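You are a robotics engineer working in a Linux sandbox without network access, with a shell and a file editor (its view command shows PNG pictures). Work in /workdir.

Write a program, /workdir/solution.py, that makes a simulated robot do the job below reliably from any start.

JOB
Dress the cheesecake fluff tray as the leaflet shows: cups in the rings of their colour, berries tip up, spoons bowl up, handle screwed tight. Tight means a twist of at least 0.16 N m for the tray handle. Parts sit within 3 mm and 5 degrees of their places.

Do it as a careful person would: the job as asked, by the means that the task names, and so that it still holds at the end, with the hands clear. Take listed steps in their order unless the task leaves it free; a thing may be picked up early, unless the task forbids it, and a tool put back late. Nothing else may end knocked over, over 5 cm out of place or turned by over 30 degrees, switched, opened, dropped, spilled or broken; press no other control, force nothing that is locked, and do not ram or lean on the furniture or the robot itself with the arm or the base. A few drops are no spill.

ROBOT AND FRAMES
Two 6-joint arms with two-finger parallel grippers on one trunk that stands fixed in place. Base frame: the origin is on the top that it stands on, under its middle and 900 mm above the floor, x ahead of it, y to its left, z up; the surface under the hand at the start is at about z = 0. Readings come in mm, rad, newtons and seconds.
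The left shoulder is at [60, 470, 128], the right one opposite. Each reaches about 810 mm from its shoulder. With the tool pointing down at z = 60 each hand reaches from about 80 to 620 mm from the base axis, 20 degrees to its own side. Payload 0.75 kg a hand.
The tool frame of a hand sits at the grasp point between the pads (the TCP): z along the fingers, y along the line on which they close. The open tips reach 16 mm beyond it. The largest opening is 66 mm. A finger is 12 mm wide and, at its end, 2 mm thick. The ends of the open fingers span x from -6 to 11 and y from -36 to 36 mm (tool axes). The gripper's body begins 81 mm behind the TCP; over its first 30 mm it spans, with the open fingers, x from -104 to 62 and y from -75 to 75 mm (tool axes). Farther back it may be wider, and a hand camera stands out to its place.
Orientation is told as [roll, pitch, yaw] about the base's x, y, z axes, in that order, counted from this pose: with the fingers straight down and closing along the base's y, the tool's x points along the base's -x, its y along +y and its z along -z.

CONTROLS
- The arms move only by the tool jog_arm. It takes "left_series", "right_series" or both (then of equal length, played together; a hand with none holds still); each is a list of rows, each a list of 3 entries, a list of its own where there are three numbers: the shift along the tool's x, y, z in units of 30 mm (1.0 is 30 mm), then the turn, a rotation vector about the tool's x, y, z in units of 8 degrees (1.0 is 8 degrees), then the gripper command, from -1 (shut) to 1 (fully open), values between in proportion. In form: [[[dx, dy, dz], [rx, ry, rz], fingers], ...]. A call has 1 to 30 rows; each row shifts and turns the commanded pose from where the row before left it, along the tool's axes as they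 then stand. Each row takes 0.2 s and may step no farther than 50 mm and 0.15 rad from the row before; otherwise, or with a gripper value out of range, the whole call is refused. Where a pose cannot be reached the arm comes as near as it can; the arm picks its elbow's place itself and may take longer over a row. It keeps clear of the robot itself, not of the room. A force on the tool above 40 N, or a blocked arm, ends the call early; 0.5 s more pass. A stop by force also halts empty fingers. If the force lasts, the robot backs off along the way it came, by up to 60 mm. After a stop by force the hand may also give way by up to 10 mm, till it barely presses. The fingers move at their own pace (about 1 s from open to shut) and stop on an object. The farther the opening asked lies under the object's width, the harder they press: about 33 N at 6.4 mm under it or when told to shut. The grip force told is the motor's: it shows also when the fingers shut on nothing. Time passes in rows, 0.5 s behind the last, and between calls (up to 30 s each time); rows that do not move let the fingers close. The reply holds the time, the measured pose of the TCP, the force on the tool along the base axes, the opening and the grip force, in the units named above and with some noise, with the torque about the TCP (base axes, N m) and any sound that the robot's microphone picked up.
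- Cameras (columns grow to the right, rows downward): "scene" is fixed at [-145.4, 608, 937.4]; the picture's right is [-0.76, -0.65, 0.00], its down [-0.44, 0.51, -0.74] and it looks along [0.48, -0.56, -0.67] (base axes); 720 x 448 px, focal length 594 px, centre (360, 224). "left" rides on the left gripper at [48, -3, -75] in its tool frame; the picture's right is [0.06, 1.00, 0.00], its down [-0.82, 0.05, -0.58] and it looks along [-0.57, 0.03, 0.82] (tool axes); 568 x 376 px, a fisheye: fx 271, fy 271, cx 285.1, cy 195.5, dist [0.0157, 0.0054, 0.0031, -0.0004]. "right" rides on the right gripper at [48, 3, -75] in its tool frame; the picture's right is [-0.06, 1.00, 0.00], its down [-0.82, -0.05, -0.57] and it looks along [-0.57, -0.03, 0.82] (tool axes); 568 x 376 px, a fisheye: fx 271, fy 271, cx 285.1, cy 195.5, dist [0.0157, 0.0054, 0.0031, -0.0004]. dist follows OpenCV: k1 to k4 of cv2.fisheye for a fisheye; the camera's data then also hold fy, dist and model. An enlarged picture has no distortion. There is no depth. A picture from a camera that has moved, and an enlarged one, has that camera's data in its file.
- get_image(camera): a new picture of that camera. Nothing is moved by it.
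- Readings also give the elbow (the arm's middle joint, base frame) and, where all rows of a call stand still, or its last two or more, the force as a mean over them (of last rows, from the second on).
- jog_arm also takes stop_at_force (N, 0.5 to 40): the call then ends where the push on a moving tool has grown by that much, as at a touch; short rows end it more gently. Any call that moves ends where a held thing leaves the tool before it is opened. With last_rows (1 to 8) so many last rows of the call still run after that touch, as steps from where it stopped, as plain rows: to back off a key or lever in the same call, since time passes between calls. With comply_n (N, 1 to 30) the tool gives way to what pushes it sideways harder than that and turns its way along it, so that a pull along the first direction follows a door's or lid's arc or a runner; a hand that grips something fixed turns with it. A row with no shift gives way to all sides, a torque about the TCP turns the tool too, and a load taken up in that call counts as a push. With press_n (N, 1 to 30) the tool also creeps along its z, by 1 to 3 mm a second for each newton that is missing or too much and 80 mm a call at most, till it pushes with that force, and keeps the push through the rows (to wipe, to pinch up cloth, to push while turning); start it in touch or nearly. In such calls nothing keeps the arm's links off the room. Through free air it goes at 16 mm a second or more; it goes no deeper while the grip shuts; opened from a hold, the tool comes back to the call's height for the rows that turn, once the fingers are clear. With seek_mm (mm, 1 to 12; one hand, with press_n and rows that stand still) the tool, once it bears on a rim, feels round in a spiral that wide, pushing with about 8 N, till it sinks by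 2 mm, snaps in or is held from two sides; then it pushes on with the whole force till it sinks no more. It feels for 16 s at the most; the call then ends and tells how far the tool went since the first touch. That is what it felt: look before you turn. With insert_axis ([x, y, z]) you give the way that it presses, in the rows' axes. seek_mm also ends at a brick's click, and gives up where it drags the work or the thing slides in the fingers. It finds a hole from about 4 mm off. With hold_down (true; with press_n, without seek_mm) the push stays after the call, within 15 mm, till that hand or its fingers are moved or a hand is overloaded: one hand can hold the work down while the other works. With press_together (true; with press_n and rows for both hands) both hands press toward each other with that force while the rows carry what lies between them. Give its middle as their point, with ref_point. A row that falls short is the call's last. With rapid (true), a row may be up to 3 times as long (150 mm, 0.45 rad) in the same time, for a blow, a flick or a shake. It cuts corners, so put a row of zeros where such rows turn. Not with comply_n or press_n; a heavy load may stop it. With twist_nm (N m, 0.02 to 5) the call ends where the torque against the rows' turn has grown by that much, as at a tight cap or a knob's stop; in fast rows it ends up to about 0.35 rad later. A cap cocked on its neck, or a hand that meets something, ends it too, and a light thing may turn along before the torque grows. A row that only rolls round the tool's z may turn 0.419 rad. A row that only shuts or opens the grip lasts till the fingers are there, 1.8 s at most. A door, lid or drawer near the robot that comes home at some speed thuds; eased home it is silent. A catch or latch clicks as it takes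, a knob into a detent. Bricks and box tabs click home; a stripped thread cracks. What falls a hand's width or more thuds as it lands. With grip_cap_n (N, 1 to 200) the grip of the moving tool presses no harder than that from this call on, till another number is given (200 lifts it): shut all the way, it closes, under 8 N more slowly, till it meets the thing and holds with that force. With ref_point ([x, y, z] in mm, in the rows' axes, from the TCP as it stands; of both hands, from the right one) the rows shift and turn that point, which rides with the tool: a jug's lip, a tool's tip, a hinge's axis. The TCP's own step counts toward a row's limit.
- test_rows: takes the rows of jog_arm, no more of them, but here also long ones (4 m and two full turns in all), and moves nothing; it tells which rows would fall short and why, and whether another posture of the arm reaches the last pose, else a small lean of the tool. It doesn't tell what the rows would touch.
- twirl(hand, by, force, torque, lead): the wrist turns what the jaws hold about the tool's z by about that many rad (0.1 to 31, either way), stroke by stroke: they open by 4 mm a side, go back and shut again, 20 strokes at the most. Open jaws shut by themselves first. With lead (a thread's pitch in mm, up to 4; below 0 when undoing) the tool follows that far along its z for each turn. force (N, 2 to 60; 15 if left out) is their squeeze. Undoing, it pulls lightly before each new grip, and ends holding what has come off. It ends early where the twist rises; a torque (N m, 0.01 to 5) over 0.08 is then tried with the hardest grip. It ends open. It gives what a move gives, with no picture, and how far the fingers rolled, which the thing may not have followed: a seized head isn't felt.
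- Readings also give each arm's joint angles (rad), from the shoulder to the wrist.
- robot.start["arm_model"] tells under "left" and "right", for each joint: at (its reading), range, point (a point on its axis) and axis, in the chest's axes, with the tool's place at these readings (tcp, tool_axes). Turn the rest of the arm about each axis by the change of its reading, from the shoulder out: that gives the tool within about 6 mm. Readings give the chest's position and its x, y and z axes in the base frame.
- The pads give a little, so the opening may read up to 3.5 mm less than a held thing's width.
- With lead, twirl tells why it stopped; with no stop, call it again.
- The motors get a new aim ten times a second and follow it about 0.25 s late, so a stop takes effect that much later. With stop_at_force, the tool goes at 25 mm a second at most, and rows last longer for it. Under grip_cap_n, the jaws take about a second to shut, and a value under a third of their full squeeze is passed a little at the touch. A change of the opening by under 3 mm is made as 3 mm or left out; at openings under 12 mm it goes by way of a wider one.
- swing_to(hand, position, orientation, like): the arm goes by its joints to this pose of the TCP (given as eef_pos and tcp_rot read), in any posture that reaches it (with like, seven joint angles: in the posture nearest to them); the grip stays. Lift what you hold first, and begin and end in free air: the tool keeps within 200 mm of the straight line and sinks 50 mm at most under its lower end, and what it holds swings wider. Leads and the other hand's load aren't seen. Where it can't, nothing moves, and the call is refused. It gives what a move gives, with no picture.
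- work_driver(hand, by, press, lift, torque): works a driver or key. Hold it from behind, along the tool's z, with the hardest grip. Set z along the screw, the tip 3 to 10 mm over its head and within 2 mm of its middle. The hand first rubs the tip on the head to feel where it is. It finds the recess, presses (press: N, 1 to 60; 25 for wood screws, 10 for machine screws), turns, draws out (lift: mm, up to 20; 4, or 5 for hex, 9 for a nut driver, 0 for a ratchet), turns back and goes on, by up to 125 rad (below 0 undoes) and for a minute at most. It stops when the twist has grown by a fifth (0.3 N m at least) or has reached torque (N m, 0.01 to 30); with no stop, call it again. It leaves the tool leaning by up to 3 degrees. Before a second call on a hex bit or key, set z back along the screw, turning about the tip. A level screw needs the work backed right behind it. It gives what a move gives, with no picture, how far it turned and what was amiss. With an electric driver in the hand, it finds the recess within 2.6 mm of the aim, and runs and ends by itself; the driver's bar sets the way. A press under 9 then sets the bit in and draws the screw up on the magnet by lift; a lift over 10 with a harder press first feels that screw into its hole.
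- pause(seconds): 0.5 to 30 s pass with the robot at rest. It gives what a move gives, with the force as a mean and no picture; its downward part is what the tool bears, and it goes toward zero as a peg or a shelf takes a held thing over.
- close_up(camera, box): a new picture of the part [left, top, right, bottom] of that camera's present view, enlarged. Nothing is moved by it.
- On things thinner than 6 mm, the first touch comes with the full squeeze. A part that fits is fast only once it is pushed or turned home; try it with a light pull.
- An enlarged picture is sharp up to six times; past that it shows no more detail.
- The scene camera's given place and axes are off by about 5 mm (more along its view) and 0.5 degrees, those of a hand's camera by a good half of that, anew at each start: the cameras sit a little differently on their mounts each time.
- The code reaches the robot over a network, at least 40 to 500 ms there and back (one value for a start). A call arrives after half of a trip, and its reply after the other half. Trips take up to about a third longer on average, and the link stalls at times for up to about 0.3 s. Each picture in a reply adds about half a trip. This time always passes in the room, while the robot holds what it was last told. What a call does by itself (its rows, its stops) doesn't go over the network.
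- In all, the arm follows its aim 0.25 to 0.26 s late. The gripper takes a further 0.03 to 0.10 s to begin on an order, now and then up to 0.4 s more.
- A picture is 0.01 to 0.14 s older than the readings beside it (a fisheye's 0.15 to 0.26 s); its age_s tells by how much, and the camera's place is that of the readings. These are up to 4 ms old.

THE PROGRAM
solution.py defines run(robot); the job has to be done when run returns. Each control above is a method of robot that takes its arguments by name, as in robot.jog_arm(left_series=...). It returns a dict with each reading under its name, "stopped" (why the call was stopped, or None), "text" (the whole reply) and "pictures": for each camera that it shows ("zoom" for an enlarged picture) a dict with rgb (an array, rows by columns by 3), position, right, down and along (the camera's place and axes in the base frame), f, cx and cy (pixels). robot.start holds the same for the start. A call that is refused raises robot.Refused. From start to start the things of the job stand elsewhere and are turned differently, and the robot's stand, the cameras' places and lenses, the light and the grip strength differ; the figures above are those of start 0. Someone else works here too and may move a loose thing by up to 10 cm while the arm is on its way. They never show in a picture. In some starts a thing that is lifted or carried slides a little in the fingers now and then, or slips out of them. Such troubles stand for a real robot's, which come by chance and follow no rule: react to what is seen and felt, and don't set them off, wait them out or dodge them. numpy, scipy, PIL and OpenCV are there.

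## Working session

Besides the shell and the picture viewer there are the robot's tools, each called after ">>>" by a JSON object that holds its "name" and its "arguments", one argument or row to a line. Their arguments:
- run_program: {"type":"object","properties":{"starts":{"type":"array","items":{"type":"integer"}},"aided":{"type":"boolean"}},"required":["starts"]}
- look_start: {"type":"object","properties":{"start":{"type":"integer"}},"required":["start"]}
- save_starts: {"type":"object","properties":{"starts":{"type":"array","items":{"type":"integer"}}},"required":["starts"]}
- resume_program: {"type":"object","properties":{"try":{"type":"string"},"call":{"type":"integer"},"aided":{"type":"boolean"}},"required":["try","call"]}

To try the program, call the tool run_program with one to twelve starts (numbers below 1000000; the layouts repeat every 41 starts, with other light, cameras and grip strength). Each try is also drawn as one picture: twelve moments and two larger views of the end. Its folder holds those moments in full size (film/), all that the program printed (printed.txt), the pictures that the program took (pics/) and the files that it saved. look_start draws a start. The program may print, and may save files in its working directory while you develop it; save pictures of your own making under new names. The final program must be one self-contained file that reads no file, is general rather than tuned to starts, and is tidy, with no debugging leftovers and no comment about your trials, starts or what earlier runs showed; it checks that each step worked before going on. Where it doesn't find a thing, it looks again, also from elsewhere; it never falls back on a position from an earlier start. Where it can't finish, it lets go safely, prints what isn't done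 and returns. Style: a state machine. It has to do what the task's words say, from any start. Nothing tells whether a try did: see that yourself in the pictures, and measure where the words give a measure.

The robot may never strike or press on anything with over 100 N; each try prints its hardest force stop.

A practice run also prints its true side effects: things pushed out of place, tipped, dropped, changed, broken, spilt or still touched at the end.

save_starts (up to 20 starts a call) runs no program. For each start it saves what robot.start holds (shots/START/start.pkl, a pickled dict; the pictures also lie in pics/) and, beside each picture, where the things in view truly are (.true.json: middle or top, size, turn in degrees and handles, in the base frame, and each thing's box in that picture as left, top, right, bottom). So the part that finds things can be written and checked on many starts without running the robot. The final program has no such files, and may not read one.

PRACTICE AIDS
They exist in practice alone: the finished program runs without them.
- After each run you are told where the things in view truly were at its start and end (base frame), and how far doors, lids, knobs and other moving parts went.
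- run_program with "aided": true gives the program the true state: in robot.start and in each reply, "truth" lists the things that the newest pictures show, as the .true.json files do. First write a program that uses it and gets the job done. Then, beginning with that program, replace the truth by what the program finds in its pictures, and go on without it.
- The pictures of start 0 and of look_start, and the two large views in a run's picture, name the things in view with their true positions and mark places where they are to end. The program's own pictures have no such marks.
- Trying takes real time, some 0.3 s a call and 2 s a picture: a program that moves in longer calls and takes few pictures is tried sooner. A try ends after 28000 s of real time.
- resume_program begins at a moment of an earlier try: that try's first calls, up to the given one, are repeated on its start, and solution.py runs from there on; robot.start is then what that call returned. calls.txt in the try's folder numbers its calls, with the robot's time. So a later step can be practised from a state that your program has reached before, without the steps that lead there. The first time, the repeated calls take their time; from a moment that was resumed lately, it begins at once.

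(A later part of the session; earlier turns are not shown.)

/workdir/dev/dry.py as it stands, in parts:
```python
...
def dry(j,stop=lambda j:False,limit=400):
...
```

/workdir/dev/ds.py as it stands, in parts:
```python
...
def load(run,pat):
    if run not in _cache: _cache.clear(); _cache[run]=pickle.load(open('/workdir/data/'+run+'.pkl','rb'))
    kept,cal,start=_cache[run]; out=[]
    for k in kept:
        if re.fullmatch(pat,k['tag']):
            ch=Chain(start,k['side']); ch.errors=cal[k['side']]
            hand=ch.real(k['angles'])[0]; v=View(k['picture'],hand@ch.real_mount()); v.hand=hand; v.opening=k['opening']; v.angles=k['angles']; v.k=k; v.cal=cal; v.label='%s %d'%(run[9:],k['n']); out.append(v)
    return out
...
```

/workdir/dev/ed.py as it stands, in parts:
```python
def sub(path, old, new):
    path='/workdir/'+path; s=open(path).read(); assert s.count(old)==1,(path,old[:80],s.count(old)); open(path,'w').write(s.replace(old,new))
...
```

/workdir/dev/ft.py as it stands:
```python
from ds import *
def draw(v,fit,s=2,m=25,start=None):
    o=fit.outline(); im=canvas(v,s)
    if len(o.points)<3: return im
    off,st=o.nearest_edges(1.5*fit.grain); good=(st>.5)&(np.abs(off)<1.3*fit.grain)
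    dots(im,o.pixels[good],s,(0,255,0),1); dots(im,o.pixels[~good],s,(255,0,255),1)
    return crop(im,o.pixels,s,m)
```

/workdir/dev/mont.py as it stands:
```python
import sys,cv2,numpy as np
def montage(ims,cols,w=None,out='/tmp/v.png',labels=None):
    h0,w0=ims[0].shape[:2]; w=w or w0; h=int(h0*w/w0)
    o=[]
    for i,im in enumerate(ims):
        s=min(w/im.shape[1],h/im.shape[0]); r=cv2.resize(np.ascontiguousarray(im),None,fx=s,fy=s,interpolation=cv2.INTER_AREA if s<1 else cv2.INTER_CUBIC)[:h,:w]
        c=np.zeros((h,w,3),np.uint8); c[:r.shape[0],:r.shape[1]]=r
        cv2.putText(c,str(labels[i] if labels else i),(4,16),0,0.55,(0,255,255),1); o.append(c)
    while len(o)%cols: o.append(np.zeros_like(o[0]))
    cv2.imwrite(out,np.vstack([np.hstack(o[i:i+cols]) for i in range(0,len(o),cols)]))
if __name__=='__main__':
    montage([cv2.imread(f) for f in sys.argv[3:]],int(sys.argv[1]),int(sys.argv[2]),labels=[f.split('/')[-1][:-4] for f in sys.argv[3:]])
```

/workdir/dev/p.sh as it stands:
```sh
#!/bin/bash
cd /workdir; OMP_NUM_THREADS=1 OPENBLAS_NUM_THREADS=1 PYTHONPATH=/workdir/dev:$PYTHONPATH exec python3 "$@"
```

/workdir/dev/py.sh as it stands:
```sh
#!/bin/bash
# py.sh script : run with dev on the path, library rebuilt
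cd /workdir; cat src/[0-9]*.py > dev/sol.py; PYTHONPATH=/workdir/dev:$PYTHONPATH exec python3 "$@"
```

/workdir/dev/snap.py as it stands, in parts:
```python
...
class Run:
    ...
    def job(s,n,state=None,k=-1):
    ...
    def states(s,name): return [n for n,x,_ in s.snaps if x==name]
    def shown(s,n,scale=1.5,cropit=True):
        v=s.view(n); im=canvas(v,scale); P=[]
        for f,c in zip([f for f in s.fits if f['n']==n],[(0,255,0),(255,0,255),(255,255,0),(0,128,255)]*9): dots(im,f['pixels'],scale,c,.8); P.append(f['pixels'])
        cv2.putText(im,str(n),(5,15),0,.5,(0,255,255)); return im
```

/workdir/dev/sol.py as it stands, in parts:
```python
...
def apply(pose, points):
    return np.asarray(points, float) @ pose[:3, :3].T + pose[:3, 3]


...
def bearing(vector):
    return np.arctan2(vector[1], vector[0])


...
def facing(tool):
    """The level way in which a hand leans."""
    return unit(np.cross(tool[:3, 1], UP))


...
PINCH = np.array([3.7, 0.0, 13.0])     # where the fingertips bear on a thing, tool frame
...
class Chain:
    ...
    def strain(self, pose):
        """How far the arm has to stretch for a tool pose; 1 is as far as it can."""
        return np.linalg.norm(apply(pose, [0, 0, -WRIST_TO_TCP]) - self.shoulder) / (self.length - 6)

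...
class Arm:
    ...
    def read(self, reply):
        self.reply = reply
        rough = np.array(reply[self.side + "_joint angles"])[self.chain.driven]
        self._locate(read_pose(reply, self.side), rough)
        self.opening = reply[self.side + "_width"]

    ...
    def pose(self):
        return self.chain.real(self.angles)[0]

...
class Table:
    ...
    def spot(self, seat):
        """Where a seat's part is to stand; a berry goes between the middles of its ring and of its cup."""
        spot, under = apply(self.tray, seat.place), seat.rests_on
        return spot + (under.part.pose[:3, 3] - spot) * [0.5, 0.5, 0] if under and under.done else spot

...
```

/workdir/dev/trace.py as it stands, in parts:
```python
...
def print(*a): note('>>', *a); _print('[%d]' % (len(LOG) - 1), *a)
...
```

```bash
cd /workdir && awk '$1>=425 && $1<=500' runs/024_start7/notes.txt | grep -v "fit\|judge cu\|judge sp\|cpu" | cut -c1-200 | head -50; echo ...; awk '$1>=820 && $1<=1240' runs/024_start7/notes.txt | grep -v "fit\|judge cu\|judge sp\|cpu\|release\|touch_down\|lower\|grip " | cut -c1-200 | head -120
```

```text
426    roll 0.98/0.9 0.98/1.0 0.98/1.0 0.93/1.0 0.96/1.0
426 approach berry [ 288.8 -220.2   64. ] @1138
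428    roll 0.76/0.5 0.92/0.9
428    believed [ 289.5 -219.7   80.2] true None
428 grip   
433 >> In grip: the right arm was stopped in row 5 (right hand): the held thing left the tool; the commanded pose is now the measured one.
433 recover   
435 search  [ 289.5 -219.7   85.8] 
441    roll 0.97/2.8 0.98/2.6 0.95/2.2 0.95/3.0 0.85/1.2
441    candidates 0.95(285,-225,84|168) 0.31(353,-155,65|167)
447    examine [ 285.1 -222.2   69.3] 169 -> (False, array([ 285.2, -222.1,   72.1]), 162, 119)
447    believed [ 285.2 -222.1   72.1] true None
447 glance   
449    roll 0.97/1.0 0.97/1.0 0.98/1.0 0.94/1.0
449 approach berry [ 351.1 -282.4   64. ] @1191
451    roll 0.85/0.9
451    believed [ 350.5 -282.1   79.8] true ([345.0, -284.0, 81.0], 50.0, 0)
451 grip   
456    width 25.1 4.1 tilt 38.09
456 carry   
462 lower   
463 touch_down   
468    miss [ 0.6 -0.5  0.3 -0.2  0.5  0.4] [6.3, 14.2, 1.1]
468 release   
470 check   
472    judge be [399.  82.] 0.97 [1.8 0.9 0.1] 0.2 true (397.0, 81.0, 150.0, 0)
472    believed [399.3  82.2 148.9] true ([397.0, 81.0, 150.0], 11.0, 0)
472 glance   
474    roll 0.98/1.0 0.98/1.0 0.97/1.0 0.93/1.0
474 approach berry [ 350.5 -220.5   64. ] @1238
476    roll 
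476    believed [ 350.7 -219.9   80. ] true ([345.0, -222.0, 81.0], -20.0, 0)
476 grip   
482    width 27.4 5.2 tilt 24.53
482 carry   
488 lower   
491 >> In lower: the berry does not go into its seat.
491 recover   
492 carry   
498 lower   
...
820    roll 0.79/1.0
820 approach handle [ 226.6 -303.9   64. ] @2055
823    roll 
823    believed [ 226.5 -302.7  134.3] true None
826    width 28.5 23.1 tilt 26.41
826 carry   
839    miss [-0.1  0.1 -0.7  0.2  0.5 -0.4] [6.6, 13.9, 5.3]
841 check   
843    judge ha [331.  42.] 0.70 [-0.8 -0.1 -1.3] 0.7 true None
843    believed [330.6  42.  162. ] true None
843 screw   @2122
877 >> In screw: the right arm was stopped in row 24 (right hand): the held thing left the tool; the commanded pose is now the measured one.
877 recover   
878 >> In recover: the right arm cannot reach a pose it needs.
878 recover   
878 screw   @2239
882 >> In screw: the right arm cannot reach a pose it needs.
882 recover   
884 inspect   
909    judge be [400.  82.] 0.93 [0.2 0.3 0. ] 0.0 true (401.0, 90.0, 150.0, 0)
909    judge be [330. 122.] 0.92 [0.3 0.6 0.1] 0.1 true None
909    judge be [262.  81.] 0.86 [-1.1 -0.8  0.1] 0.1 true (260.0, 91.0, 150.0, 0)
909    judge be [262.   2.] 0.92 [-0.7 -0.1  0.2] 0.0 true (260.0, 11.0, 150.0, 0)
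909    judge be [330. -38.] 0.93 [ 1.  -0.5  0.1] 0.1 true None
909 >> The berry sits 2.2 mm off.
909    judge be [400.   2.] 0.92 [-2.2  0.2 -0. ] 0.0 true None
909    judge ha [331.  42.] 0.69 [ 0.2  0.2 -2.5] 0.1 true None
909 approach berry [401.2  12.  133. ] @2305
912    believed [402.9  11.7 150.2] true None
918    width 26.2 5.1 tilt 24.51
925    miss [ 0.5 -0.3  3.5  0.5 -0.3  0.1] [3.6, 5.5, 1.1]
927 check   
929 >> The berry sits 7.4 mm off.
929    judge be [403.  12.] 0.67 [6.4 3.7 0.3] 0.3 true None
929    believed [409.8  15.4 149.3] true None
929 approach berry [409.8  15.4 133.3] @2347
934    roll 
934    believed [408.9  14.1 148.8] true None
940    width 28.1 3.2 tilt 37.66
940 carry   
950    miss [-0.9 -0.2  0.2 -0.  -0.2 -0.4] [1.7, -0.5, 3.2]
952 check   
954    judge be [403.  12.] 0.60 [ 4.1  2.6 -0.3] 0.4 true None
954    believed [403.4  11.7 149. ] true None
954 inspect   
979    judge be [403.  92.] 0.94 [ 0.8 -0.3  0. ] 0.0 true (401.0, 90.0, 150.0, 0)
979    judge be [335. 133.] 0.92 [-1.3 -0.8  0. ] 0.1 true None
979    judge be [265.  93.] 0.86 [-1.4 -1.1 -0.1] 0.2 true (260.0, 91.0, 150.0, 0)
979    judge be [265.  13.] 0.92 [-0.8 -1.   0.1] 0.1 true (260.0, 11.0, 150.0, 0)
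979    judge be [333. -27.] 0.94 [ 0.6 -1.   0.1] 0.1 true None
979 >> The berry sits 6.9 mm off.
979    judge be [403.  12.] 0.66 [5.5 4.2 0.4] 0.4 true None
979    judge ha [334.  53.] 0.66 [ 0.1  0.  -2.7] 0.1 true None
979 approach berry [408.3  16.2 133.4] @2455
981    believed [401.9  11.2 150.3] true None
983    width 28.9 4.5 tilt 37.03
986    miss [-0.2  0.8 -0.1 -0.2 -0.2 -0. ] [12.1, -9.7, 2.0]
988 check   
990    judge be [403.  12.] 0.83 [-0.5  3.7 -0.1] 0.2 true None
990    believed [402.9  12.1 149. ] true None
990 inspect   
1015    judge be [403.  92.] 0.95 [ 0.9 -0.4  0. ] 0.0 true (401.0, 90.0, 150.0, 0)
1015    judge be [335. 133.] 0.91 [-1.1 -0.7  0. ] 0.0 true None
1015    judge be [265.  92.] 0.84 [-1.2 -1.  -0. ] 0.2 true (260.0, 91.0, 150.0, 0)
1015    judge be [265.  13.] 0.93 [-0.8 -1.2  0.1] 0.0 true (260.0, 11.0, 150.0, 0)
1015    judge be [333. -27.] 0.95 [ 0.6 -0.8  0.1] 0.1 true None
1015 >> The berry sits 4.3 mm off.
1015    judge be [403.  12.] 0.80 [0.6 4.3 0.1] 0.2 true None
1015    judge ha [334.  53.] 0.67 [ 0.1 -0.  -2.7] 0.1 true None
1015 approach berry [403.2  16.1 133.1] @2540
1017    believed [396.1   7.8 150.2] true None
1024    width 27.7 3.8 tilt 36.66
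1029    miss [0.6 0.4 3.2 0.4 0.4 0.3] [11.1, -8.7, 3.1]
1031 check   
1033    judge be [403.  12.] 0.76 [-0.4  0.9 -0. ] 0.1 true None
1033    believed [402.6  11.9 149. ] true None
1033 inspect   
1058    judge be [403.  92.] 0.94 [ 0.8 -0.3  0. ] 0.0 true (401.0, 90.0, 150.0, 0)
1058    judge be [335. 133.] 0.93 [-1.1 -0.9  0. ] 0.0 true None
1058    judge be [265.  92.] 0.85 [-1.4 -0.9 -0. ] 0.2 true (260.0, 91.0, 150.0, 0)
1058    judge be [265.  13.] 0.94 [-0.8 -1.   0.1] 0.1 true (260.0, 11.0, 150.0, 0)
1058    judge be [333. -27.] 0.93 [ 0.7 -0.9 -0. ] 0.1 true None
1058 >> The berry sits 2.4 mm off.
1058    judge be [403.  12.] 0.87 [1.3 2.  0. ] 0.1 true None
1058    judge ha [334.  53.] 0.69 [ 0.1 -0.  -2.7] 0.1 true None
1058 approach berry [403.9  13.9 133. ] @2635
1060    believed [396.2   3.9 153.4] true None
1062    width 25.8 4.1 tilt 36.32
1071    miss [-0.   0.1 -0.9  0.3  0.4 -0.1] [3.1, -2.8, 5.6]
1073 check   
1075    judge be [403.  12.] 0.78 [-1.5  1.4 -0. ] 0.2 true None
1075    believed [402.6  11.9 149. ] true None
1075 inspect   
1100    judge be [403.  92.] 0.96 [ 0.8 -0.4  0. ] 0.0 true (401.0, 90.0, 150.0, 0)
1100    judge be [335. 133.] 0.91 [-1.1 -1.   0. ] 0.0 true None
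1100    judge be [265.  92.] 0.85 [-1.1 -1.1 -0.1] 0.1 true (260.0, 91.0, 150.0, 0)
1100    judge be [265.  13.] 0.92 [-0.8 -1.   0.2] 0.0 true (260.0, 11.0, 150.0, 0)
1100    judge be [333. -27.] 0.94 [ 0.7 -0.9  0.1] 0.1 true None
1100 >> The berry sits 2.4 mm off.
1100    judge be [402.  12.] 0.87 [ 0.7  2.3 -0. ] 0.1 true None
1100    judge ha [334.  53.] 0.67 [ 0.1 -0.1 -2.7] 0.0 true None
1100 approach berry [403.2  14.3 133. ] @2727
1104 >> The berry is not where it should be.
1104    roll 
1104    believed [394.9   1.8 152.5] true None
1104 search  [394.8   2.  136.6] 
1117    roll 
1117    candidates 0.07(490,22,43|41)
1117    believed [394.9   1.8 152.5] true None
1117 search  [394.8   2.  136.6] 
1131    roll 
1131    candidates 0.89(392,6,145|85) 0.14(481,-44,26|63) 0.03(437,-4,90|84) 0.00(440,-54,38|84)
1145    examine [405.6  15.6 146.9] 85 -> False
1145    believed [394.9   1.8 152.5] true None
1145 search  [394.8   2.  136.6] 
1151    roll 
1151    candidates 0.66(320,-47,146|44)
1164    examine [329.6 -41.3 158.1] 44 -> False
1164    believed [394.9   1.8 152.5] true None
1164 search  [394.8   2.  136.6] 
```

```bash
cd /workdir && cat > dev/pics.py <<'E'
import sys; from snap import *
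# pics.py RUN n n n : raw pictures
r=Run(sys.argv[1]); ims=[];L=[]
for n in [int(x) for x in sys.argv[2:]]:
    while r.log[n]['name'] not in('get_image','close_up'): n+=1
    ims.append(r.shown(n,1.0)); L.append(str(n))
montage(ims,4,w=360,labels=['']*len(ims))
E
bash dev/py.sh dev/pics.py 024_start7 443 445 447 912 929 934 954 981 1017 1060 1104 1133; awk '$1>=500 && $1<=820' runs/024_start7/notes.txt | grep "approach\|>>\|examine\|let_go\|set_aside\|width" | cut -c1-160
```

```text
513 approach berry [ 288.7 -158.6   64. ] @1301
519    width 26.6 4.9 tilt 24.32
538 approach berry [ 350.5 -158.1   64. ] @1349
543    width 25.1 5.5 tilt 24.02
566 approach berry [ 287.6 -226.4   87.2] @1399
571    width 26.2 4.8 tilt 0.22
572 let_go   
592    examine [ 309.4 -228.6   72.6] 168 -> (False, array([ 310.2, -228. ,   72.6]), 169, 170)
594 approach berry [ 313.2 -228.5   88.3] @1479
600    width 25.8 3.8 tilt 4.99
601 let_go   
621    examine [ 262.3 -177.9   69.2] 167 -> (False, array([ 262.2, -178. ,   71.8]), 151, -99)
623 approach berry [ 263.4 -170.4   85.8] @1554
629    width 25.8 5.6 tilt 3.07
630 let_go   
650    examine [ 318.7 -253.4   69.1] 168 -> (False, array([ 318.7, -253.2,   70.8]), 168, -8)
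652 approach berry [ 315.5 -252.7   86.4] @1616
658    width 26.6 5.2 tilt 0.22
659 let_go   
679    examine [ 315.  -228.    72.8] 129 -> (False, array([ 314.3, -227.4,   72.5]), 139, 7)
681 approach berry [ 303.8 -228.6   84.5] @1701
687    width 26.2 4.9 tilt 3.66
688 let_go   
708    examine [ 313.2 -254.7   81.6] 21 -> (False, array([ 315.6, -253.6,   80. ]), 0, 153)
710 approach berry [ 315.6 -253.6   64. ] @1784
716    width 24.3 5.2 tilt 24.07
754 >> The berry sits 2.2 mm off.
754 >> The berry sits 2.0 mm off.
754 approach berry [260.    0.7 133. ] @1893
761    width 25.1 5.7 tilt 24.17
776 approach berry [328.2 120.5 133. ] @1947
784    width 26.6 5.6 tilt 37.07
820 approach handle [ 226.6 -303.9   64. ] @2055
```

View /tmp/v.png

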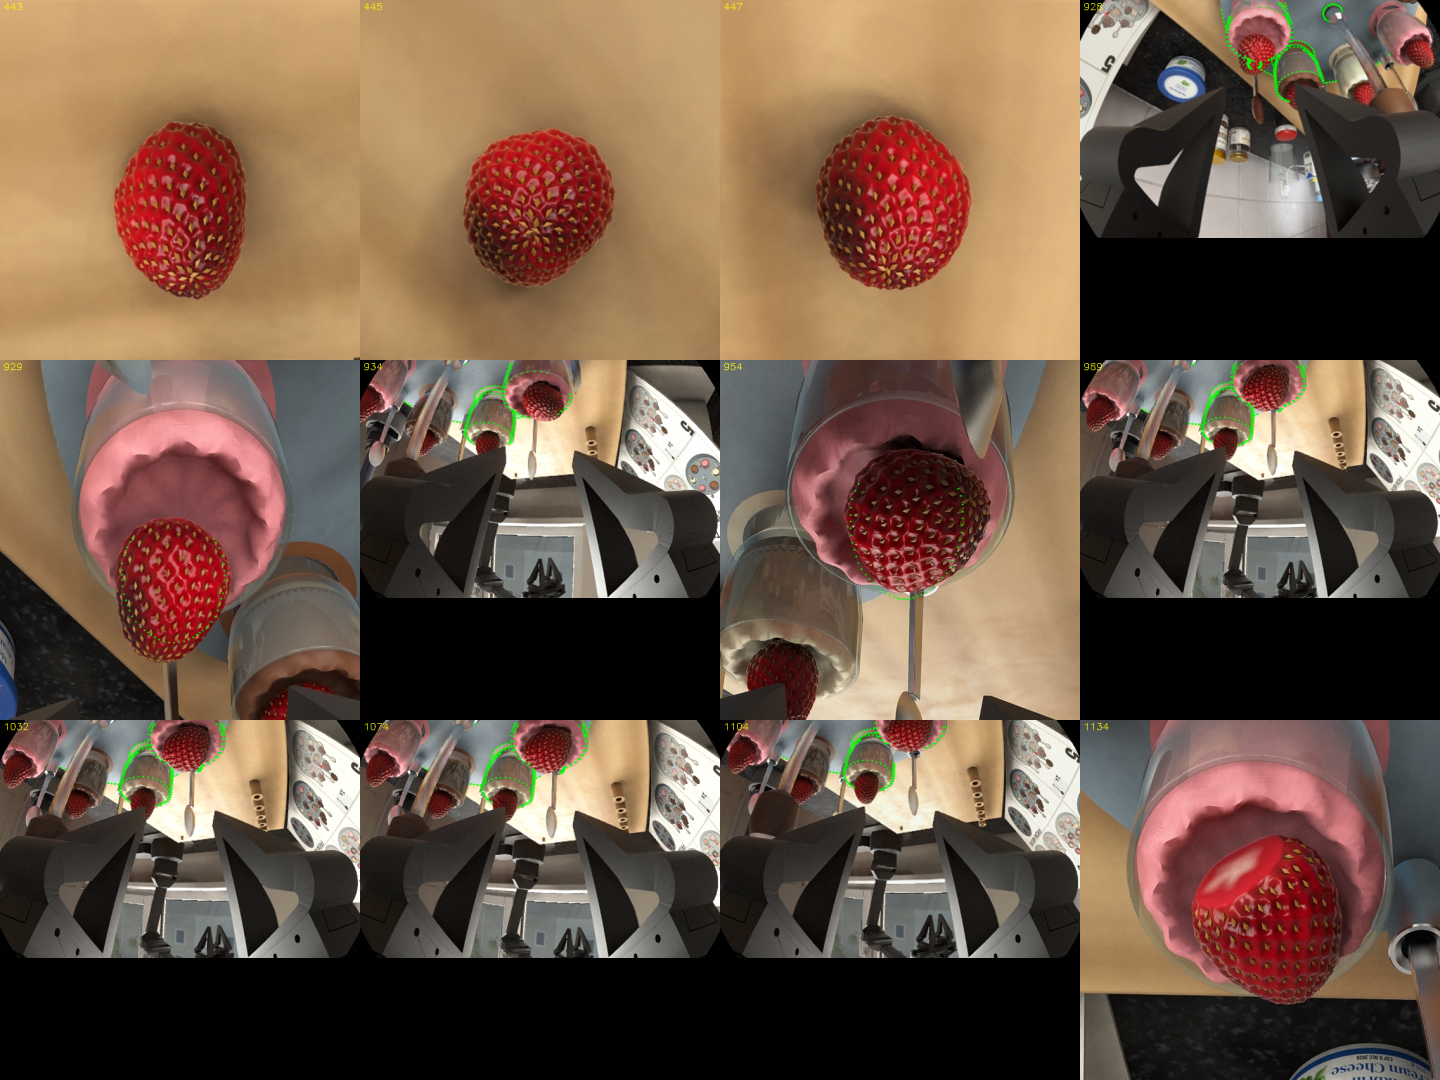

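```bash
cd /workdir && cat dev/scr.py; cat dev/seq.py; cat dev/drops.py; bash dev/p.sh dev/drops.py 02
```

```text
import sys,re; from snap import *
name=sys.argv[1]; r=Run(name); verbose=len(sys.argv)>2
for n in r.states('screw'):
    end=[x[0] for x in r.snaps if x[0]>n][0]; j=r.job(n,'screw'); side=j.part.arm.side; last=None
    for k in range(n,end+1):
        e=r.log[k]; R=e['reply']; T=R.get('truth') or []
        if e['name']!='jog_arm' or side+'_series' not in e['args']: continue
        s=' '.join('%d,%d/%d'%(*t['centre'][:2],t['tilt']) for t in T if 'spoon' in t['name']); tr=' '.join('%d,%d@%d'%(*t['centre'][:2],t['yaw']) for t in T if 'tray' in t['name'])
        rows=e['args'][side+'_series']
        if verbose or (s,tr)!=last: print(k,len(rows),e['args'].get('grip_cap_n',''),'w%.1f'%R[side+'_width'],np.array(R[side+'_contact_force']).round(),'%.2f'%R[side+'_wrist_torque'][2],tr,'|',s if (s,tr)!=last else '')
        last=(s,tr)
import sys,re; from snap import *
r=Run(sys.argv[1]); a,b=int(sys.argv[2]),int(sys.argv[3]); keys=sys.argv[4].split(','); last=None; S={}
for n,x,_ in r.snaps: S.setdefault(n+1,[]).append(x)
for k in range(a,b+1):
    e=r.log[k]; R=e['reply']; T=R.get('truth') or []
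    s=' '.join('%s%d,%d,%d/%d@%d'%(t['name'][:1],*t['centre'],t['tilt'],t['yaw']) if len(keys)<2 or 'tray' in t['name'] else '%d,%d/%d'%(*t['centre'][:2],t['tilt']) for t in T if any(q in t['name'] for q in keys))
    side='left' if 'left_series' in e['args'] else 'right'
    if e['name']=='jog_arm' and (s!=last or k in S): print(k,','.join(S.get(k,[])),len(e['args'][side+'_series']),'w%.1f'%R[side+'_width'],np.array(R[side+'_eef_pos']),'|',s if s!=last else ''); last=s
from snap import *
import glob,os
for d in sorted(glob.glob('/workdir/runs/'+sys.argv[1]+'*')):
    r=Run(os.path.basename(d)); out=[]
    for n,e in enumerate(r.log):
        s=e['reply'].get('stopped')
        if s:
            m,x=[(m,x) for m,x,_ in r.snaps if m<n][-1]
            try: p=r.job(m,x).part; nm=p.name
            except Exception as ex: nm='?'
            out.append('%d %s %s: %s'%(n,x,nm,s[:45]))
    print(os.path.basename(d),out[:6])Traceback (most recent call last):
  File "/workdir/dev/drops.py", line 4, in <module>
    r=Run(os.path.basename(d)); out=[]
  File "/workdir/dev/snap.py", line 10, in __init__
    s.log,s.fits,s.snaps=pickle.load(open(f,'rb')); s.name=name
                                     ~~~~^^^^^^^^
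FileNotFoundError: [Errno 2] No such file or directory: '/workdir/runs/020_start11/log.pkl'
```

```bash
cd /workdir && for p in 021 022 023 024; do bash dev/p.sh dev/drops.py $p 2>&1 | cut -c1-220; done; bash dev/p.sh dev/scr.py 024_start7 v 2>&1 | head -60 | cut -c1-200; du -sh runs; df -h /workdir | tail -1
```

```text
021_start0 []
022_start1 []
022_start2 []
022_start3 ['361 carry berry: stopped in row 16 (right hand): the held thin']
022_start4 ['440 grip berry: stopped in row 5 (right hand): the held thing']
023_start10 []
023_start2 ['108 carry cup: stopped in row 8 (left hand): the held thing ']
023_start5 ['676 carry handle: stopped in row 5 (right hand): the held thing', '699 carry handle: stopped in row 1 (right hand): the held thing']
023_start6 []
023_start7 ['561 carry berry: stopped in row 7 (right hand): the held thing', '936 grip handle: stopped in row 5 (right hand): the held thing']
023_start8 []
024_start10 []
024_start12 []
024_start2 ['460 carry berry: stopped in row 16 (right hand): the held thin']
024_start3 []
024_start4 []
024_start5 []
024_start6 []
024_start7 ['433 grip berry: stopped in row 5 (right hand): the held thing', '877 screw handle: stopped in row 24 (right hand): the held thin']
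844 3 200 w44.5 [ 5. 10.  3.] 0.01 325,40@-90 | 273,-52/2 376,-51/1 221,38/3 429,42/4 272,130/0 377,132/4
845 3  w44.5 [ -6. -10.  -5.] -0.03 325,40@-90 | 
847 7  w44.5 [ 6. 13.  5.] 0.00 325,40@-90 | 
848 14  w44.5 [ -9. -12.  -7.] -0.08 325,40@-90 | 
849 2  w44.5 [-10. -12.  -6.] -0.03 325,40@-90 | 
850 2  w44.5 [ -9. -12.  -5.] -0.07 325,40@-90 | 
851 2  w44.5 [-6. -9. -4.] -0.02 325,40@-90 | 
852 3 8 w28.9 [-5. -8.  0.] -0.04 325,40@-90 | 
853 24  w27.7 [ -5. -12.  -3.] 0.22 326,43@-90 | 274,-49/3 377,-47/0 222,41/3 430,45/4 273,133/0 379,135/4
854 3 200 w43.7 [ -4. -11.  -5.] 0.07 326,43@-90 | 
855 25  w43.7 [ -9. -12.  -5.] -0.10 326,43@-90 | 
856 3 8 w28.1 [5. 3. 4.] 0.01 326,43@-90 | 274,-49/3 377,-47/0 222,41/3 430,45/4 273,133/0 378,135/4
857 24  w27.7 [ -5. -12.  -9.] 0.19 326,43@-90 | 274,-48/3 377,-47/0 222,42/3 430,45/4 273,134/0 379,135/4
858 3 200 w43.7 [ -4. -13.  -5.] 0.10 326,43@-90 | 
859 25  w43.7 [ -9. -13.  -7.] -0.09 326,43@-90 | 
860 2  w43.7 [-2. -4. -0.] 0.08 326,43@-90 | 
861 2  w43.7 [-1. -2. -0.] 0.09 326,43@-90 | 
862 3 8 w28.9 [-3. -7.  1.] -0.10 326,43@-90 | 274,-49/3 377,-47/0 222,41/3 430,45/4 273,133/0 378,135/4
863 24  w28.1 [ -5. -13.  -2.] 0.21 326,43@-90 | 274,-49/3 377,-47/0 222,41/3 430,45/4 273,134/0 379,135/4
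864 3 200 w44.1 [-3. -6. -2.] 0.07 326,43@-90 | 
865 25  w44.1 [-10. -12.  -6.] -0.11 326,43@-90 | 
866 2  w44.1 [ -8. -11.  -5.] -0.06 326,43@-90 | 
867 2  w44.1 [-0.  0. -2.] 0.00 326,43@-90 | 
868 2  w44.1 [ 7. 10.  2.] 0.06 326,43@-90 | 
869 3 8 w28.5 [-4. -7. -6.] -0.06 326,43@-90 | 274,-49/3 377,-47/0 222,41/3 430,45/4 273,133/0 378,135/4
870 24  w18.2 [-6.  3.  2.] 0.02 328,48@-91 | 275,-43/3 378,-43/0 224,47/4 432,49/4 275,139/0 381,140/3
871 3 200 w44.5 [ -5. -14.  -7.] 0.12 328,48@-91 | 
872 25  w44.1 [-7. -9. -5.] -0.08 328,48@-91 | 
873 2  w44.5 [-4. -5. -6.] -0.05 328,48@-91 | 
874 2  w44.1 [4. 4. 0.] 0.06 328,48@-91 | 
875 2  w44.5 [ 3.  3. -0.] 0.01 328,48@-91 | 
876 3 8 w24.3 [16. 14.  7.] 0.00 327,48@-91 | 274,-44/3 377,-43/0 223,47/4 431,49/4 275,139/0 380,139/4
877 24  w0.0 [ -4. -11.  -6.] 0.09 329,51@-91 | 275,-41/3 378,-40/0 225,50/4 433,51/3 277,142/0 382,142/3
878 3 200 w44.5 [ 3. 11.  5.] -0.03 329,51@-91 | 275,-41/3 378,-40/0 225,50/4 433,51/3 277,142/0 382,142/3
879 3 200 w44.5 [ 2. 10.  4.] -0.06 329,51@-91 | 
880 12  w44.5 [ 0.  3. -2.] -0.06 329,51@-91 | 
882 9  w44.5 [ 7. 14.  6.] 0.00 329,51@-91 | 
1202 3 200 w44.5 [-6. -5. -4.] -0.10 329,51@-91 | 275,-41/3 378,-40/0 225,50/4 433,51/4 277,142/0 382,142/4
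1203 9  w44.5 [ -6. -12.  -7.] 0.05 329,51@-91 | 
1205 7  w44.5 [ 7. 14.  5.] 0.00 329,51@-91 | 
1234 3 200 w44.5 [ 1.  1. -0.] -0.06 329,51@-91 | 275,-41/3 378,-40/0 225,50/4 433,51/4 277,142/0 382,142/4
1235 19  w44.5 [ -6. -14.  -9.] -0.04 329,51@-91 | 
1237 7  w44.5 [ 7. 14.  5.] -0.03 329,51@-91 | 
1266 3 200 w44.5 [ 2.  0. -0.] 0.01 329,51@-91 | 275,-41/3 378,-40/0 225,50/4 433,51/4 277,142/0 382,142/4
1267 19  w44.5 [ -7. -13.  -8.] -0.02 329,51@-91 | 
1269 7  w44.5 [ 8. 14.  5.] 0.02 329,51@-91 | 
1298 3 200 w44.5 [ 1.  1. -1.] 0.01 329,51@-91 | 275,-41/3 378,-40/0 225,50/4 433,51/4 277,142/0 382,142/4
1299 19  w44.5 [ -7. -12.  -8.] -0.05 329,51@-91 | 
1301 7  w44.5 [ 7. 14.  4.] 0.01 329,51@-91 | 
1330 3 200 w44.5 [ 2. -0.  0.] 0.01 329,51@-91 | 275,-41/3 378,-40/0 225,50/4 433,51/4 277,142/0 382,142/4
1331 19  w44.5 [ -7. -13.  -8.] -0.01 329,51@-91 | 
1333 7  w44.5 [ 8. 14.  4.] 0.02 329,51@-91 | 
1362 3 200 w44.5 [1. 0. 0.] 0.02 329,51@-91 | 275,-41/3 378,-40/0 225,50/4 433,51/4 277,142/0 382,142/4
1363 19  w44.5 [ -6. -13.  -8.] 0.02 329,51@-91 | 
1365 7  w44.5 [ 7. 14.  5.] -0.05 329,51@-91 | 
1394 3 200 w44.5 [ 3.  1. -0.] 0.01 329,51@-91 | 275,-41/3 378,-40/0 225,50/4 433,51/4 277,142/0 382,142/4
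1395 19  w44.5 [ -5. -13.  -8.] 0.02 329,51@-91 | 
1397 7  w44.5 [ 7. 14.  5.] 0.01 329,51@-91 | 
6.7G	runs
/dev/vda        252G  9.1G   73G  12% /
```

```bash
cd /workdir && cat > /tmp/a.py <<'E'
from snap import *
r=Run('024_start7')
j=r.job(909,'approach'); s=j.seat; print(s, s.offset, j.table.tray[:3,3], np.degrees(bearing(j.table.tray[:3,0])), (j.table.tray@s.put[0])[:3,3], j.table.spot(s))
j0=r.job(884,'inspect'); print(j0.table.tray[:3,3], np.degrees(bearing(j0.table.tray[:3,0])))
arm=j.part.arm
for k in range(910,930):
    e=r.log[k]; R=e['reply']
    if e['name']=='jog_arm' and arm.side+'_series' in e['args']:
        arm.read(R); T=[t for t in R.get('truth') or [] if 'tray' in t['name']]
        print(k,len(e['args'][arm.side+'_series']),'w%.1f'%arm.opening,apply(arm.pose,PINCH),'tilt %.0f az %.0f'%(np.degrees(np.arccos(-arm.pose[2,2])),np.degrees(bearing(facing(arm.pose)))),R[arm.side+'_contact_force'],'strain %.3f'%arm.chain.strain(arm.pose), T and T[0]['centre'])
for n in r.states('release'):
    j=r.job(n,'release')
    if j.part.name=='berry': print(n, j.table.spot(j.seat), (j.part.arm.pose@j.held)[:3,3], apply(j.part.arm.pose,PINCH), j.goal[:3,3])
E
bash dev/p.sh /tmp/a.py
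```

```text
berry [-2.2  0.2  0. ] [334.   52.7  82. ] 29.647732239856445 [402.7  11.6 134.2] [403.4  11.7 133. ]
[330.6  42.   82. ] 30.172525389902255
911 3 w40.3 [ 299.8 -371.3  305.1] tilt 1 az 23 [3.3, 0.8, 3.9] strain 0.783 [329.0, 51.0, 87.0]
912 19 w40.3 [401.    8.8 197.7] tilt 24 az 59 [-8.8, -11.9, -5.4] strain 0.951 [329.0, 51.0, 87.0]
913 7 w40.3 [402.5  13.3 150.3] tilt 24 az 59 [7.3, 9.0, 2.5] strain 0.922 [329.0, 51.0, 87.0]
914 2 w40.3 [402.4  12.9 148.6] tilt 24 az 59 [7.2, 11.1, 2.0] strain 0.920 [329.0, 51.0, 87.0]
915 2 w40.3 [402.4  12.8 148.9] tilt 24 az 59 [6.0, 8.5, 1.5] strain 0.920 [329.0, 51.0, 87.0]
916 2 w40.3 [402.4  12.7 149.1] tilt 24 az 59 [5.2, 9.5, 1.9] strain 0.920 [329.0, 51.0, 87.0]
917 2 w40.3 [401.9  12.3 147.5] tilt 24 az 59 [7.2, 10.4, 1.5] strain 0.918 [329.0, 51.0, 87.0]
918 3 w26.2 [402.3  12.6 148. ] tilt 25 az 59 [8.2, 11.2, 1.4] strain 0.917 [329.0, 51.0, 87.0]
919 2 w26.2 [404.2  13.  150.8] tilt 25 az 59 [-7.1, -10.5, -3.9] strain 0.921 [329.0, 51.0, 87.0]
920 2 w26.2 [404.5  12.7 151. ] tilt 24 az 59 [5.9, 8.5, 0.4] strain 0.922 [329.0, 51.0, 87.0]
921 2 w26.2 [405.1  13.3 149.9] tilt 25 az 59 [8.2, 12.2, 2.9] strain 0.921 [329.0, 51.0, 87.0]
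922 2 w26.2 [405.1  12.8 151.5] tilt 25 az 59 [7.6, 11.3, 1.0] strain 0.921 [329.0, 51.0, 87.0]
923 2 w26.2 [405.2  13.1 148.7] tilt 25 az 59 [6.8, 10.1, 2.1] strain 0.918 [329.0, 51.0, 87.0]
924 2 w26.2 [405.   12.  151.3] tilt 25 az 59 [8.2, 10.4, 1.6] strain 0.918 [329.0, 51.0, 87.0]
925 2 w26.2 [405.1  11.9 151.5] tilt 25 az 59 [3.6, 5.5, 1.1] strain 0.918 [329.0, 51.0, 87.0]
926 3 w40.3 [405.7  12.9 151.5] tilt 25 az 59 [8.5, 9.9, 2.2] strain 0.917 [329.0, 51.0, 87.0]
927 7 w40.3 [403.9   9.8 200. ] tilt 25 az 59 [-0.5, -0.6, -4.7] strain 0.947 [329.0, 51.0, 87.0]
420 [330.2 121.6 133. ] [330.2 121.1 135.4] [329.4 120.8 149.3] [330.  121.  134.8]
468 [399.3  82.2 133. ] [401.   82.9 133.6] [400.7  83.7 148.8] [400.3  83.4 133.3]
507 [261.6  81.6 133. ] [261.5  80.6 134.3] [261.2  80.8 148.8] [260.9  80.1 133.9]
532 [399.7   2.4 133. ] [399.7   1.5 134.2] [399.3   2.3 147.3] [400.    2.1 133.2]
560 [261.5   2.1 133. ] [262.5   1.7 134.1] [262.1   1.2 147. ] [261.9   1.4 133.6]
725 [330.3 -37.9 133. ] [331.1 -38.4 134.7] [332.  -37.2 148.7] [330.6 -38.5 132.7]
772 [261.8   1.4 133. ] [263.7   2.4 133.9] [263.5   1.5 147.5] [264.3   2.5 134.1]
788 [330.3 121.2 133. ] [332.2 121.9 134.8] [331.6 122.6 149.7] [332.3 121.8 135.4]
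925 [403.4  11.7 133. ] [405.4  11.1 137.7] [405.1  11.9 151.5] [404.9  11.3 134.2]
950 [403.4  11.7 133. ] [402.   11.2 134.4] [401.4  11.5 148.9] [402.8  11.4 134.1]
986 [402.9  12.1 133. ] [396.3   7.8 134.3] [395.7   8.3 147.1] [396.5   7.  134.4]
1029 [402.6  11.9 133. ] [396.2   3.9 137.5] [395.7   4.3 149. ] [395.6   3.5 134.3]
1071 [402.6  11.9 133. ] [394.8   2.  136.6] [394.6   2.6 147.5] [394.9   1.9 137.5]
```

```bash
cd /workdir && cat dev/dry.py; echo ------; cat dev/mc.py; cat dev/ed.py; cat dev/p.sh
```

```text
"""kinematic dry run of the state machine from a snapshot: beliefs are the truth"""
from snap import *
import sol,builtins
LOGS=[]
def _move(arm,*poses,stride=25.0,free=True):
    path=arm.trace(poses,stride)
    if path is None: raise Trouble('cannot reach')
    arm.angles=path[-1]; arm.rows=getattr(arm,'rows',0)+len(path)
def _open(arm,opening,force=200):
    arm.opening=opening if opening else np.mean(JOB[0].part.widths)+(3 if isinstance(JOB[0].part,Handle) else 0)
Arm.move=_move; Arm.set_opening=_open; Arm.look=lambda a:None; Arm.look_at=lambda a,*k:None; Arm.twist=lambda a:1.0
Job.sight_part=lambda j,v:True; Job.roll_call=lambda j,*a:True; Job.sight_seat=lambda j,*a:np.eye(4)
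def _aim(j): j.goal=frame(j.table.spot(j.seat),j.goal[:3,:3]); return True
def _check(j): j.seat.done=True; return j.choose
def _inspect(j): j.unseen.clear(); return j.choose
def _search(j):
    p=j.part; p.lost=False; p.pose=upright(p.pose) if lean(p.pose)<.3 else p.pose; j.barred.clear(); return j.choose
def _screw(j): j.tight=True; return j.choose
Job.aim=_aim; Job.check=_check; Job.inspect=_inspect; Job.search=_search; Job.screw=_screw
JOB=[None]
def upgrade(j):
    for p in j.table.parts: p.opening=p.openings[0]
    for s in j.table.seats:
        s.put=getattr(s,'put',None)
        if s.kind is Berry: s.place[2]=Table.DISH-Table.WELL
    return j
def dry(j,stop=lambda j:False,limit=400):
    JOB[0]=j; state=j.choose; out=[]; t=time.process_time(); tag=''
    for _ in range(limit):
        name=state.__name__; t0=time.process_time()
        if name=='choose' and stop(j): break
        try: state=state()
        except Trouble as e: out.append('!%s:%s'%(name,e)); j.troubles+=1; state=j.recover
        p=j.part
        if name=='approach' and state.__name__!='grip': out.append('barred(%s %.0fs)'%(p.name,time.process_time()-t0))
        if name=='approach': dt=time.process_time()-t0
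        if name=='grip': tag='%s%s t%d o%d j%.2f'%(p.name[:2],p.arm.side[0].upper(),np.degrees(np.arccos(-(p.pose@j.grasp)[2,2])),p.opening,p.arm.angles[4])+(' %.0fs'%dt if dt>3 else '')
        if name=='touch_down': out.append(tag+' s%.2f'%p.arm.chain.strain(p.arm.pose))
        if name=='let_go': out.append(tag+(' laid' if p.tipped else ' stood'))
        if not state: break
    return out,time.process_time()-t
if __name__=='__main__':
    for name in sys.argv[1:]:
        r=Run(name); j=upgrade(r.job(r.states('approach')[0],'approach'))
        out,t=dry(j); print(name,'%.0fs'%t,sum(s.done for s in j.table.seats),' | '.join(out))
------
from dry import *
import copy as cp
def fresh(name,upto):
    """job with the first `upto` seats filled"""
    r=Run(name); j=upgrade(r.job(r.states('approach')[0],'approach'))
    for s in j.table.seats[:upto]:
        p=max([p for p in j.table.parts if j.table.is_open(s,p)],key=lambda p:p.pose[0,3]); p.pose=j.table.seated(s,p.pose); s.take(p); s.done=True
    JOB[0]=j
    for a in j.arms: j.park(a)
    return j
def clone(j):
    memo={id(j.robot):j.robot}; 
    for k,v in vars(sol).items():
        if isinstance(v,Shape): memo[id(v)]=v
    for a in j.arms: memo[id(a.lens)]=a.lens
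    return cp.deepcopy(j,memo)
def strewn(j,kind,rng,where):
    t=j.table; p=[p for p in t.parts if type(p) is kind and not p.seat][0]; p.lost=True
    while True:
        c=where(rng,t); ang=np.radians({Berry:108,Cup:87,Handle:88,Spoon:90}[kind])
        pose=p.shape.resting(on_side(rng.uniform(0,7),ang),c); pts=p.shape.corners(pose)
        if any(s.holds(apply(invert(q),pts)).any() or (s.glass and s.glass.holds(apply(invert(q),pts)).any()) for s,q in t.solids() if s not in(PLATE,RING) or c[2]<DECK): continue
        if c[2]<DECK-1 and (np.linalg.norm(pts[:,:2]-t.tray[:2,3],axis=1)<TRAY_RADIUS).any(): continue
        p.pose,p.lost=pose,False; return p
deck=lambda lo,hi:lambda rng,t:t.tray[:3,3]*[1,1,0]+heading(rng.uniform(0,7))*np.sqrt(rng.uniform(lo**2,hi**2))+UP*DECK
board=lambda y0,y1:lambda rng,t:np.array([rng.uniform(195,465),t.tray[1,3]+rng.uniform(y0,y1),BOARD])
if __name__=='__main__':
    mode=sys.argv[1]; N=int(sys.argv[2]) if len(sys.argv)>2 else 0; rng=np.random.default_rng(1)
    for name in ('023_start8','023_start7'):
        if mode=='reseat':
            base=fresh(name,19); base.tight=True
            for k in range(6,12):
                j=clone(base); s=j.table.seats[k]; s.done=False; out,t=dry(j); print(name[-1],s.place[:2].round(),'%.0fs'%t,out)
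            continue
        kind,upto,where={'inner':(Berry,15,deck(20,72)),'outer':(Berry,15,deck(85,116)),'berry':(Berry,12,board(-370,150)),'cup':(Cup,3,board(-100,370)),
           'cupdeck':(Cup,2,deck(0,110)),'handle':(Handle,18,board(-370,0)),'spoon':(Spoon,8,board(-370,100))}[mode]
        base=fresh(name,upto)
        for i in range(N):
            j=clone(base); p=strewn(j,kind,rng,where); c=p.middle-j.table.tray[:3,3]; az=np.degrees(bearing(p.pose[:3,2]))
            for q in j.table.parts:
                if q is not p and not q.seat: q.attempts=99
            out,t=dry(j,lambda j:p.seat is not None); print(name[-1],'OK ' if p.seat else 'BAD',c[:2].round(),'r%d az%d'%(np.hypot(*c[:2]),az),'%.0fs'%t,' | '.join(out)[:150],flush=True)
def sub(path, old, new):
    path='/workdir/'+path; s=open(path).read(); assert s.count(old)==1,(path,old[:80],s.count(old)); open(path,'w').write(s.replace(old,new))
def cut(path, start, end, new):
    path='/workdir/'+path; s=open(path).read(); assert s.count(start)==1,(path,start,s.count(start)); i=s.index(start); j=s.index(end,i+1) if end else len(s); open(path,'w').write(s[:i]+new+s[j:])
#!/bin/bash
cd /workdir; OMP_NUM_THREADS=1 OPENBLAS_NUM_THREADS=1 PYTHONPATH=/workdir/dev:$PYTHONPATH exec python3 "$@"
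```

```bash
cd /workdir && python3 - <<'E'
import sys; sys.path.insert(0,'dev')
from ed import *
sub('dev/dry.py',"np.arccos(-(p.pose@j.grasp)[2,2]))","np.arctan2((p.pose@j.grasp)[:3,2]@facing(p.pose@j.grasp),-(p.pose@j.grasp)[2,2]))")
sub('dev/dry.py',"if name=='touch_down': out.append(tag+' s%.2f'%p.arm.chain.strain(p.arm.pose))","if name=='touch_down': out.append(tag+' T%d s%.2f'%(np.degrees(np.arctan2(p.arm.pose[:3,2]@facing(p.arm.pose),-p.arm.pose[2,2])),p.arm.chain.strain(p.arm.pose)))")
E
cat src/[0-9]*.py > dev/sol.py; (timeout 550 bash dev/p.sh dev/mc.py handle 6 > /tmp/h.txt 2>&1 &  timeout 550 bash dev/p.sh dev/mc.py berry 6 > /tmp/b.txt 2>&1; wait); cat /tmp/h.txt /tmp/b.txt; python3 - <<'E'
import pickle
L=pickle.load(open('/workdir/runs/024_start3/log.pkl','rb'))[0]
s=L[0]['reply']; print(s['arm_model']['right']['range']); print(s['truth'][-1])
E
```

```text
8 OK  [ -14. -320.] r320 az161 2s haR t27 o44 j1.03 T-59 s0.91
8 OK  [ -81. -273.] r284 az-59 4s haR t-13 o44 j1.22 T74 s0.61
8 OK  [ -61. -190.] r199 az33 5s haR t13 o44 j0.97 laid | haR t-13 o44 j1.22 T74 s0.61
8 BAD [ 123. -102.] r159 az-142 0s barred(handle 0s)
8 OK  [ -62. -311.] r316 az29 2s haR t-13 o44 j1.45 T74 s0.61
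8 OK  [   3. -327.] r327 az-109 3s haR t27 o44 j1.00 T-59 s0.92
7 OK  [  74. -143.] r161 az7 5s haR t0 o44 j1.57 laid | haR t-13 o44 j1.24 T73 s0.68
7 OK  [-125. -174.] r214 az-175 2s haR t27 o44 j1.15 T-59 s0.96
7 OK  [-119. -133.] r178 az-18 5s haR t27 o44 j1.33 laid | haR t-13 o44 j1.24 T74 s0.68
7 OK  [  24. -274.] r274 az-23 3s haR t-13 o44 j1.46 T74 s0.67
7 OK  [ -84. -340.] r350 az-16 3s haR t-13 o44 j1.38 T74 s0.68
7 BAD [ -62. -367.] r372 az-101 9s haR t0 o44 j1.23 laid | haR t0 o44 j1.23 laid | haR t0 o44 j1.23 laid | haR t0 o44 j1.23 laid | haR t0 o44 j1.23 laid | haR t0 o44 j1.23 laid | haR t0
8 BAD [  87. -157.] r179 az-139 40s beR t13 o40 j1.22 laid | beR t0 o40 j1.20 4s laid | beR t0 o40 j1.20 4s laid | beR t0 o40 j1.20 4s laid | beR t0 o40 j1.23 4s laid | beR t0 o40 j1.20 
8 BAD [ -14. -300.] r300 az161 40s beR t0 o40 j1.18 3s laid | beR t0 o40 j1.20 4s laid | beR t0 o40 j1.23 4s laid | beR t0 o40 j1.23 4s laid | beR t0 o40 j1.23 3s laid | beR t0 o40 j1.2
8 BAD [ -81. -234.] r247 az-59 43s beR t0 o40 j1.18 5s laid | beR t0 o40 j1.20 4s laid | beR t0 o40 j1.20 4s laid | beR t0 o40 j1.20 4s laid | beR t0 o40 j1.20 4s laid | beR t0 o40 j1.2
8 OK  [ -62. -286.] r292 az29 7s beR t-13 o40 j1.38 laid | beR t53 o40 j0.91 3s stood | beR t23 o40 j0.70 T24 s0.95
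8 BAD [   3. -310.] r309 az-109 41s beR t0 o40 j1.18 4s laid | beR t0 o40 j1.20 4s laid | beR t0 o40 j1.20 4s laid | beR t0 o40 j1.20 4s laid | beR t0 o40 j1.20 4s laid | beR t0 o40 j1.2
8 OK  [-126.  -95.] r157 az-175 6s beR t53 o40 j1.21 4s stood | beR t23 o40 j0.70 T24 s0.95
7 BAD [  24. -235.] r236 az-23 41s beR t0 o40 j1.28 laid | beR t13 o40 j0.95 4s laid | beR t13 o40 j0.95 4s laid | beR t13 o40 j0.95 4s laid | beR t13 o40 j0.95 4s laid | beR t13 o40 j0
7 BAD [  77. -270.] r281 az-38 44s beR t0 o40 j1.30 5s laid | beR t13 o40 j1.12 5s laid | beR t13 o40 j0.95 4s laid | beR t13 o40 j0.95 4s laid | beR t13 o40 j0.95 4s laid | beR t13 o40
7 OK  [ -84. -328.] r338 az-16 8s beR t-35 o40 j1.74 laid | beR t53 o40 j0.86 4s stood | beR t37 o40 j0.42 T38 s0.93
7 OK  [ -62. -366.] r371 az-101 7s beR t59 o40 j1.21 stood | beR t37 o40 j0.41 T38 s0.93
7 BAD [ 106. -150.] r183 az-123 47s beR t13 o40 j1.20 laid | beR t13 o40 j0.95 5s laid | beR t13 o40 j0.95 5s laid | beR t13 o40 j0.95 5s laid | beR t13 o40 j0.95 5s laid | beR t13 o40 j
7 BAD [  89. -337.] r348 az-28 42s beR t27 o40 j0.82 laid | beR t13 o40 j1.12 5s laid | beR t13 o40 j0.95 5s laid | beR t13 o40 j0.95 5s laid | beR t13 o40 j0.95 5s laid | beR t13 o40 j
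[[-3.05433, 3.05433], [-1.81514, 1.22173], [0.0, 0.0], [0.03491, 3.10669], [-3.05433, 3.05433], [-1.8326, 2.19911], [-3.05433, 3.05433]]
{'name': 'garnish berry', 'centre': [345.0, -334.0, 81.0], 'size': [30.0, 28.0, 33.0], 'yaw': 50.0, 'tilt': 0, 'foot_top_z': [64.0, 97.0]}
```

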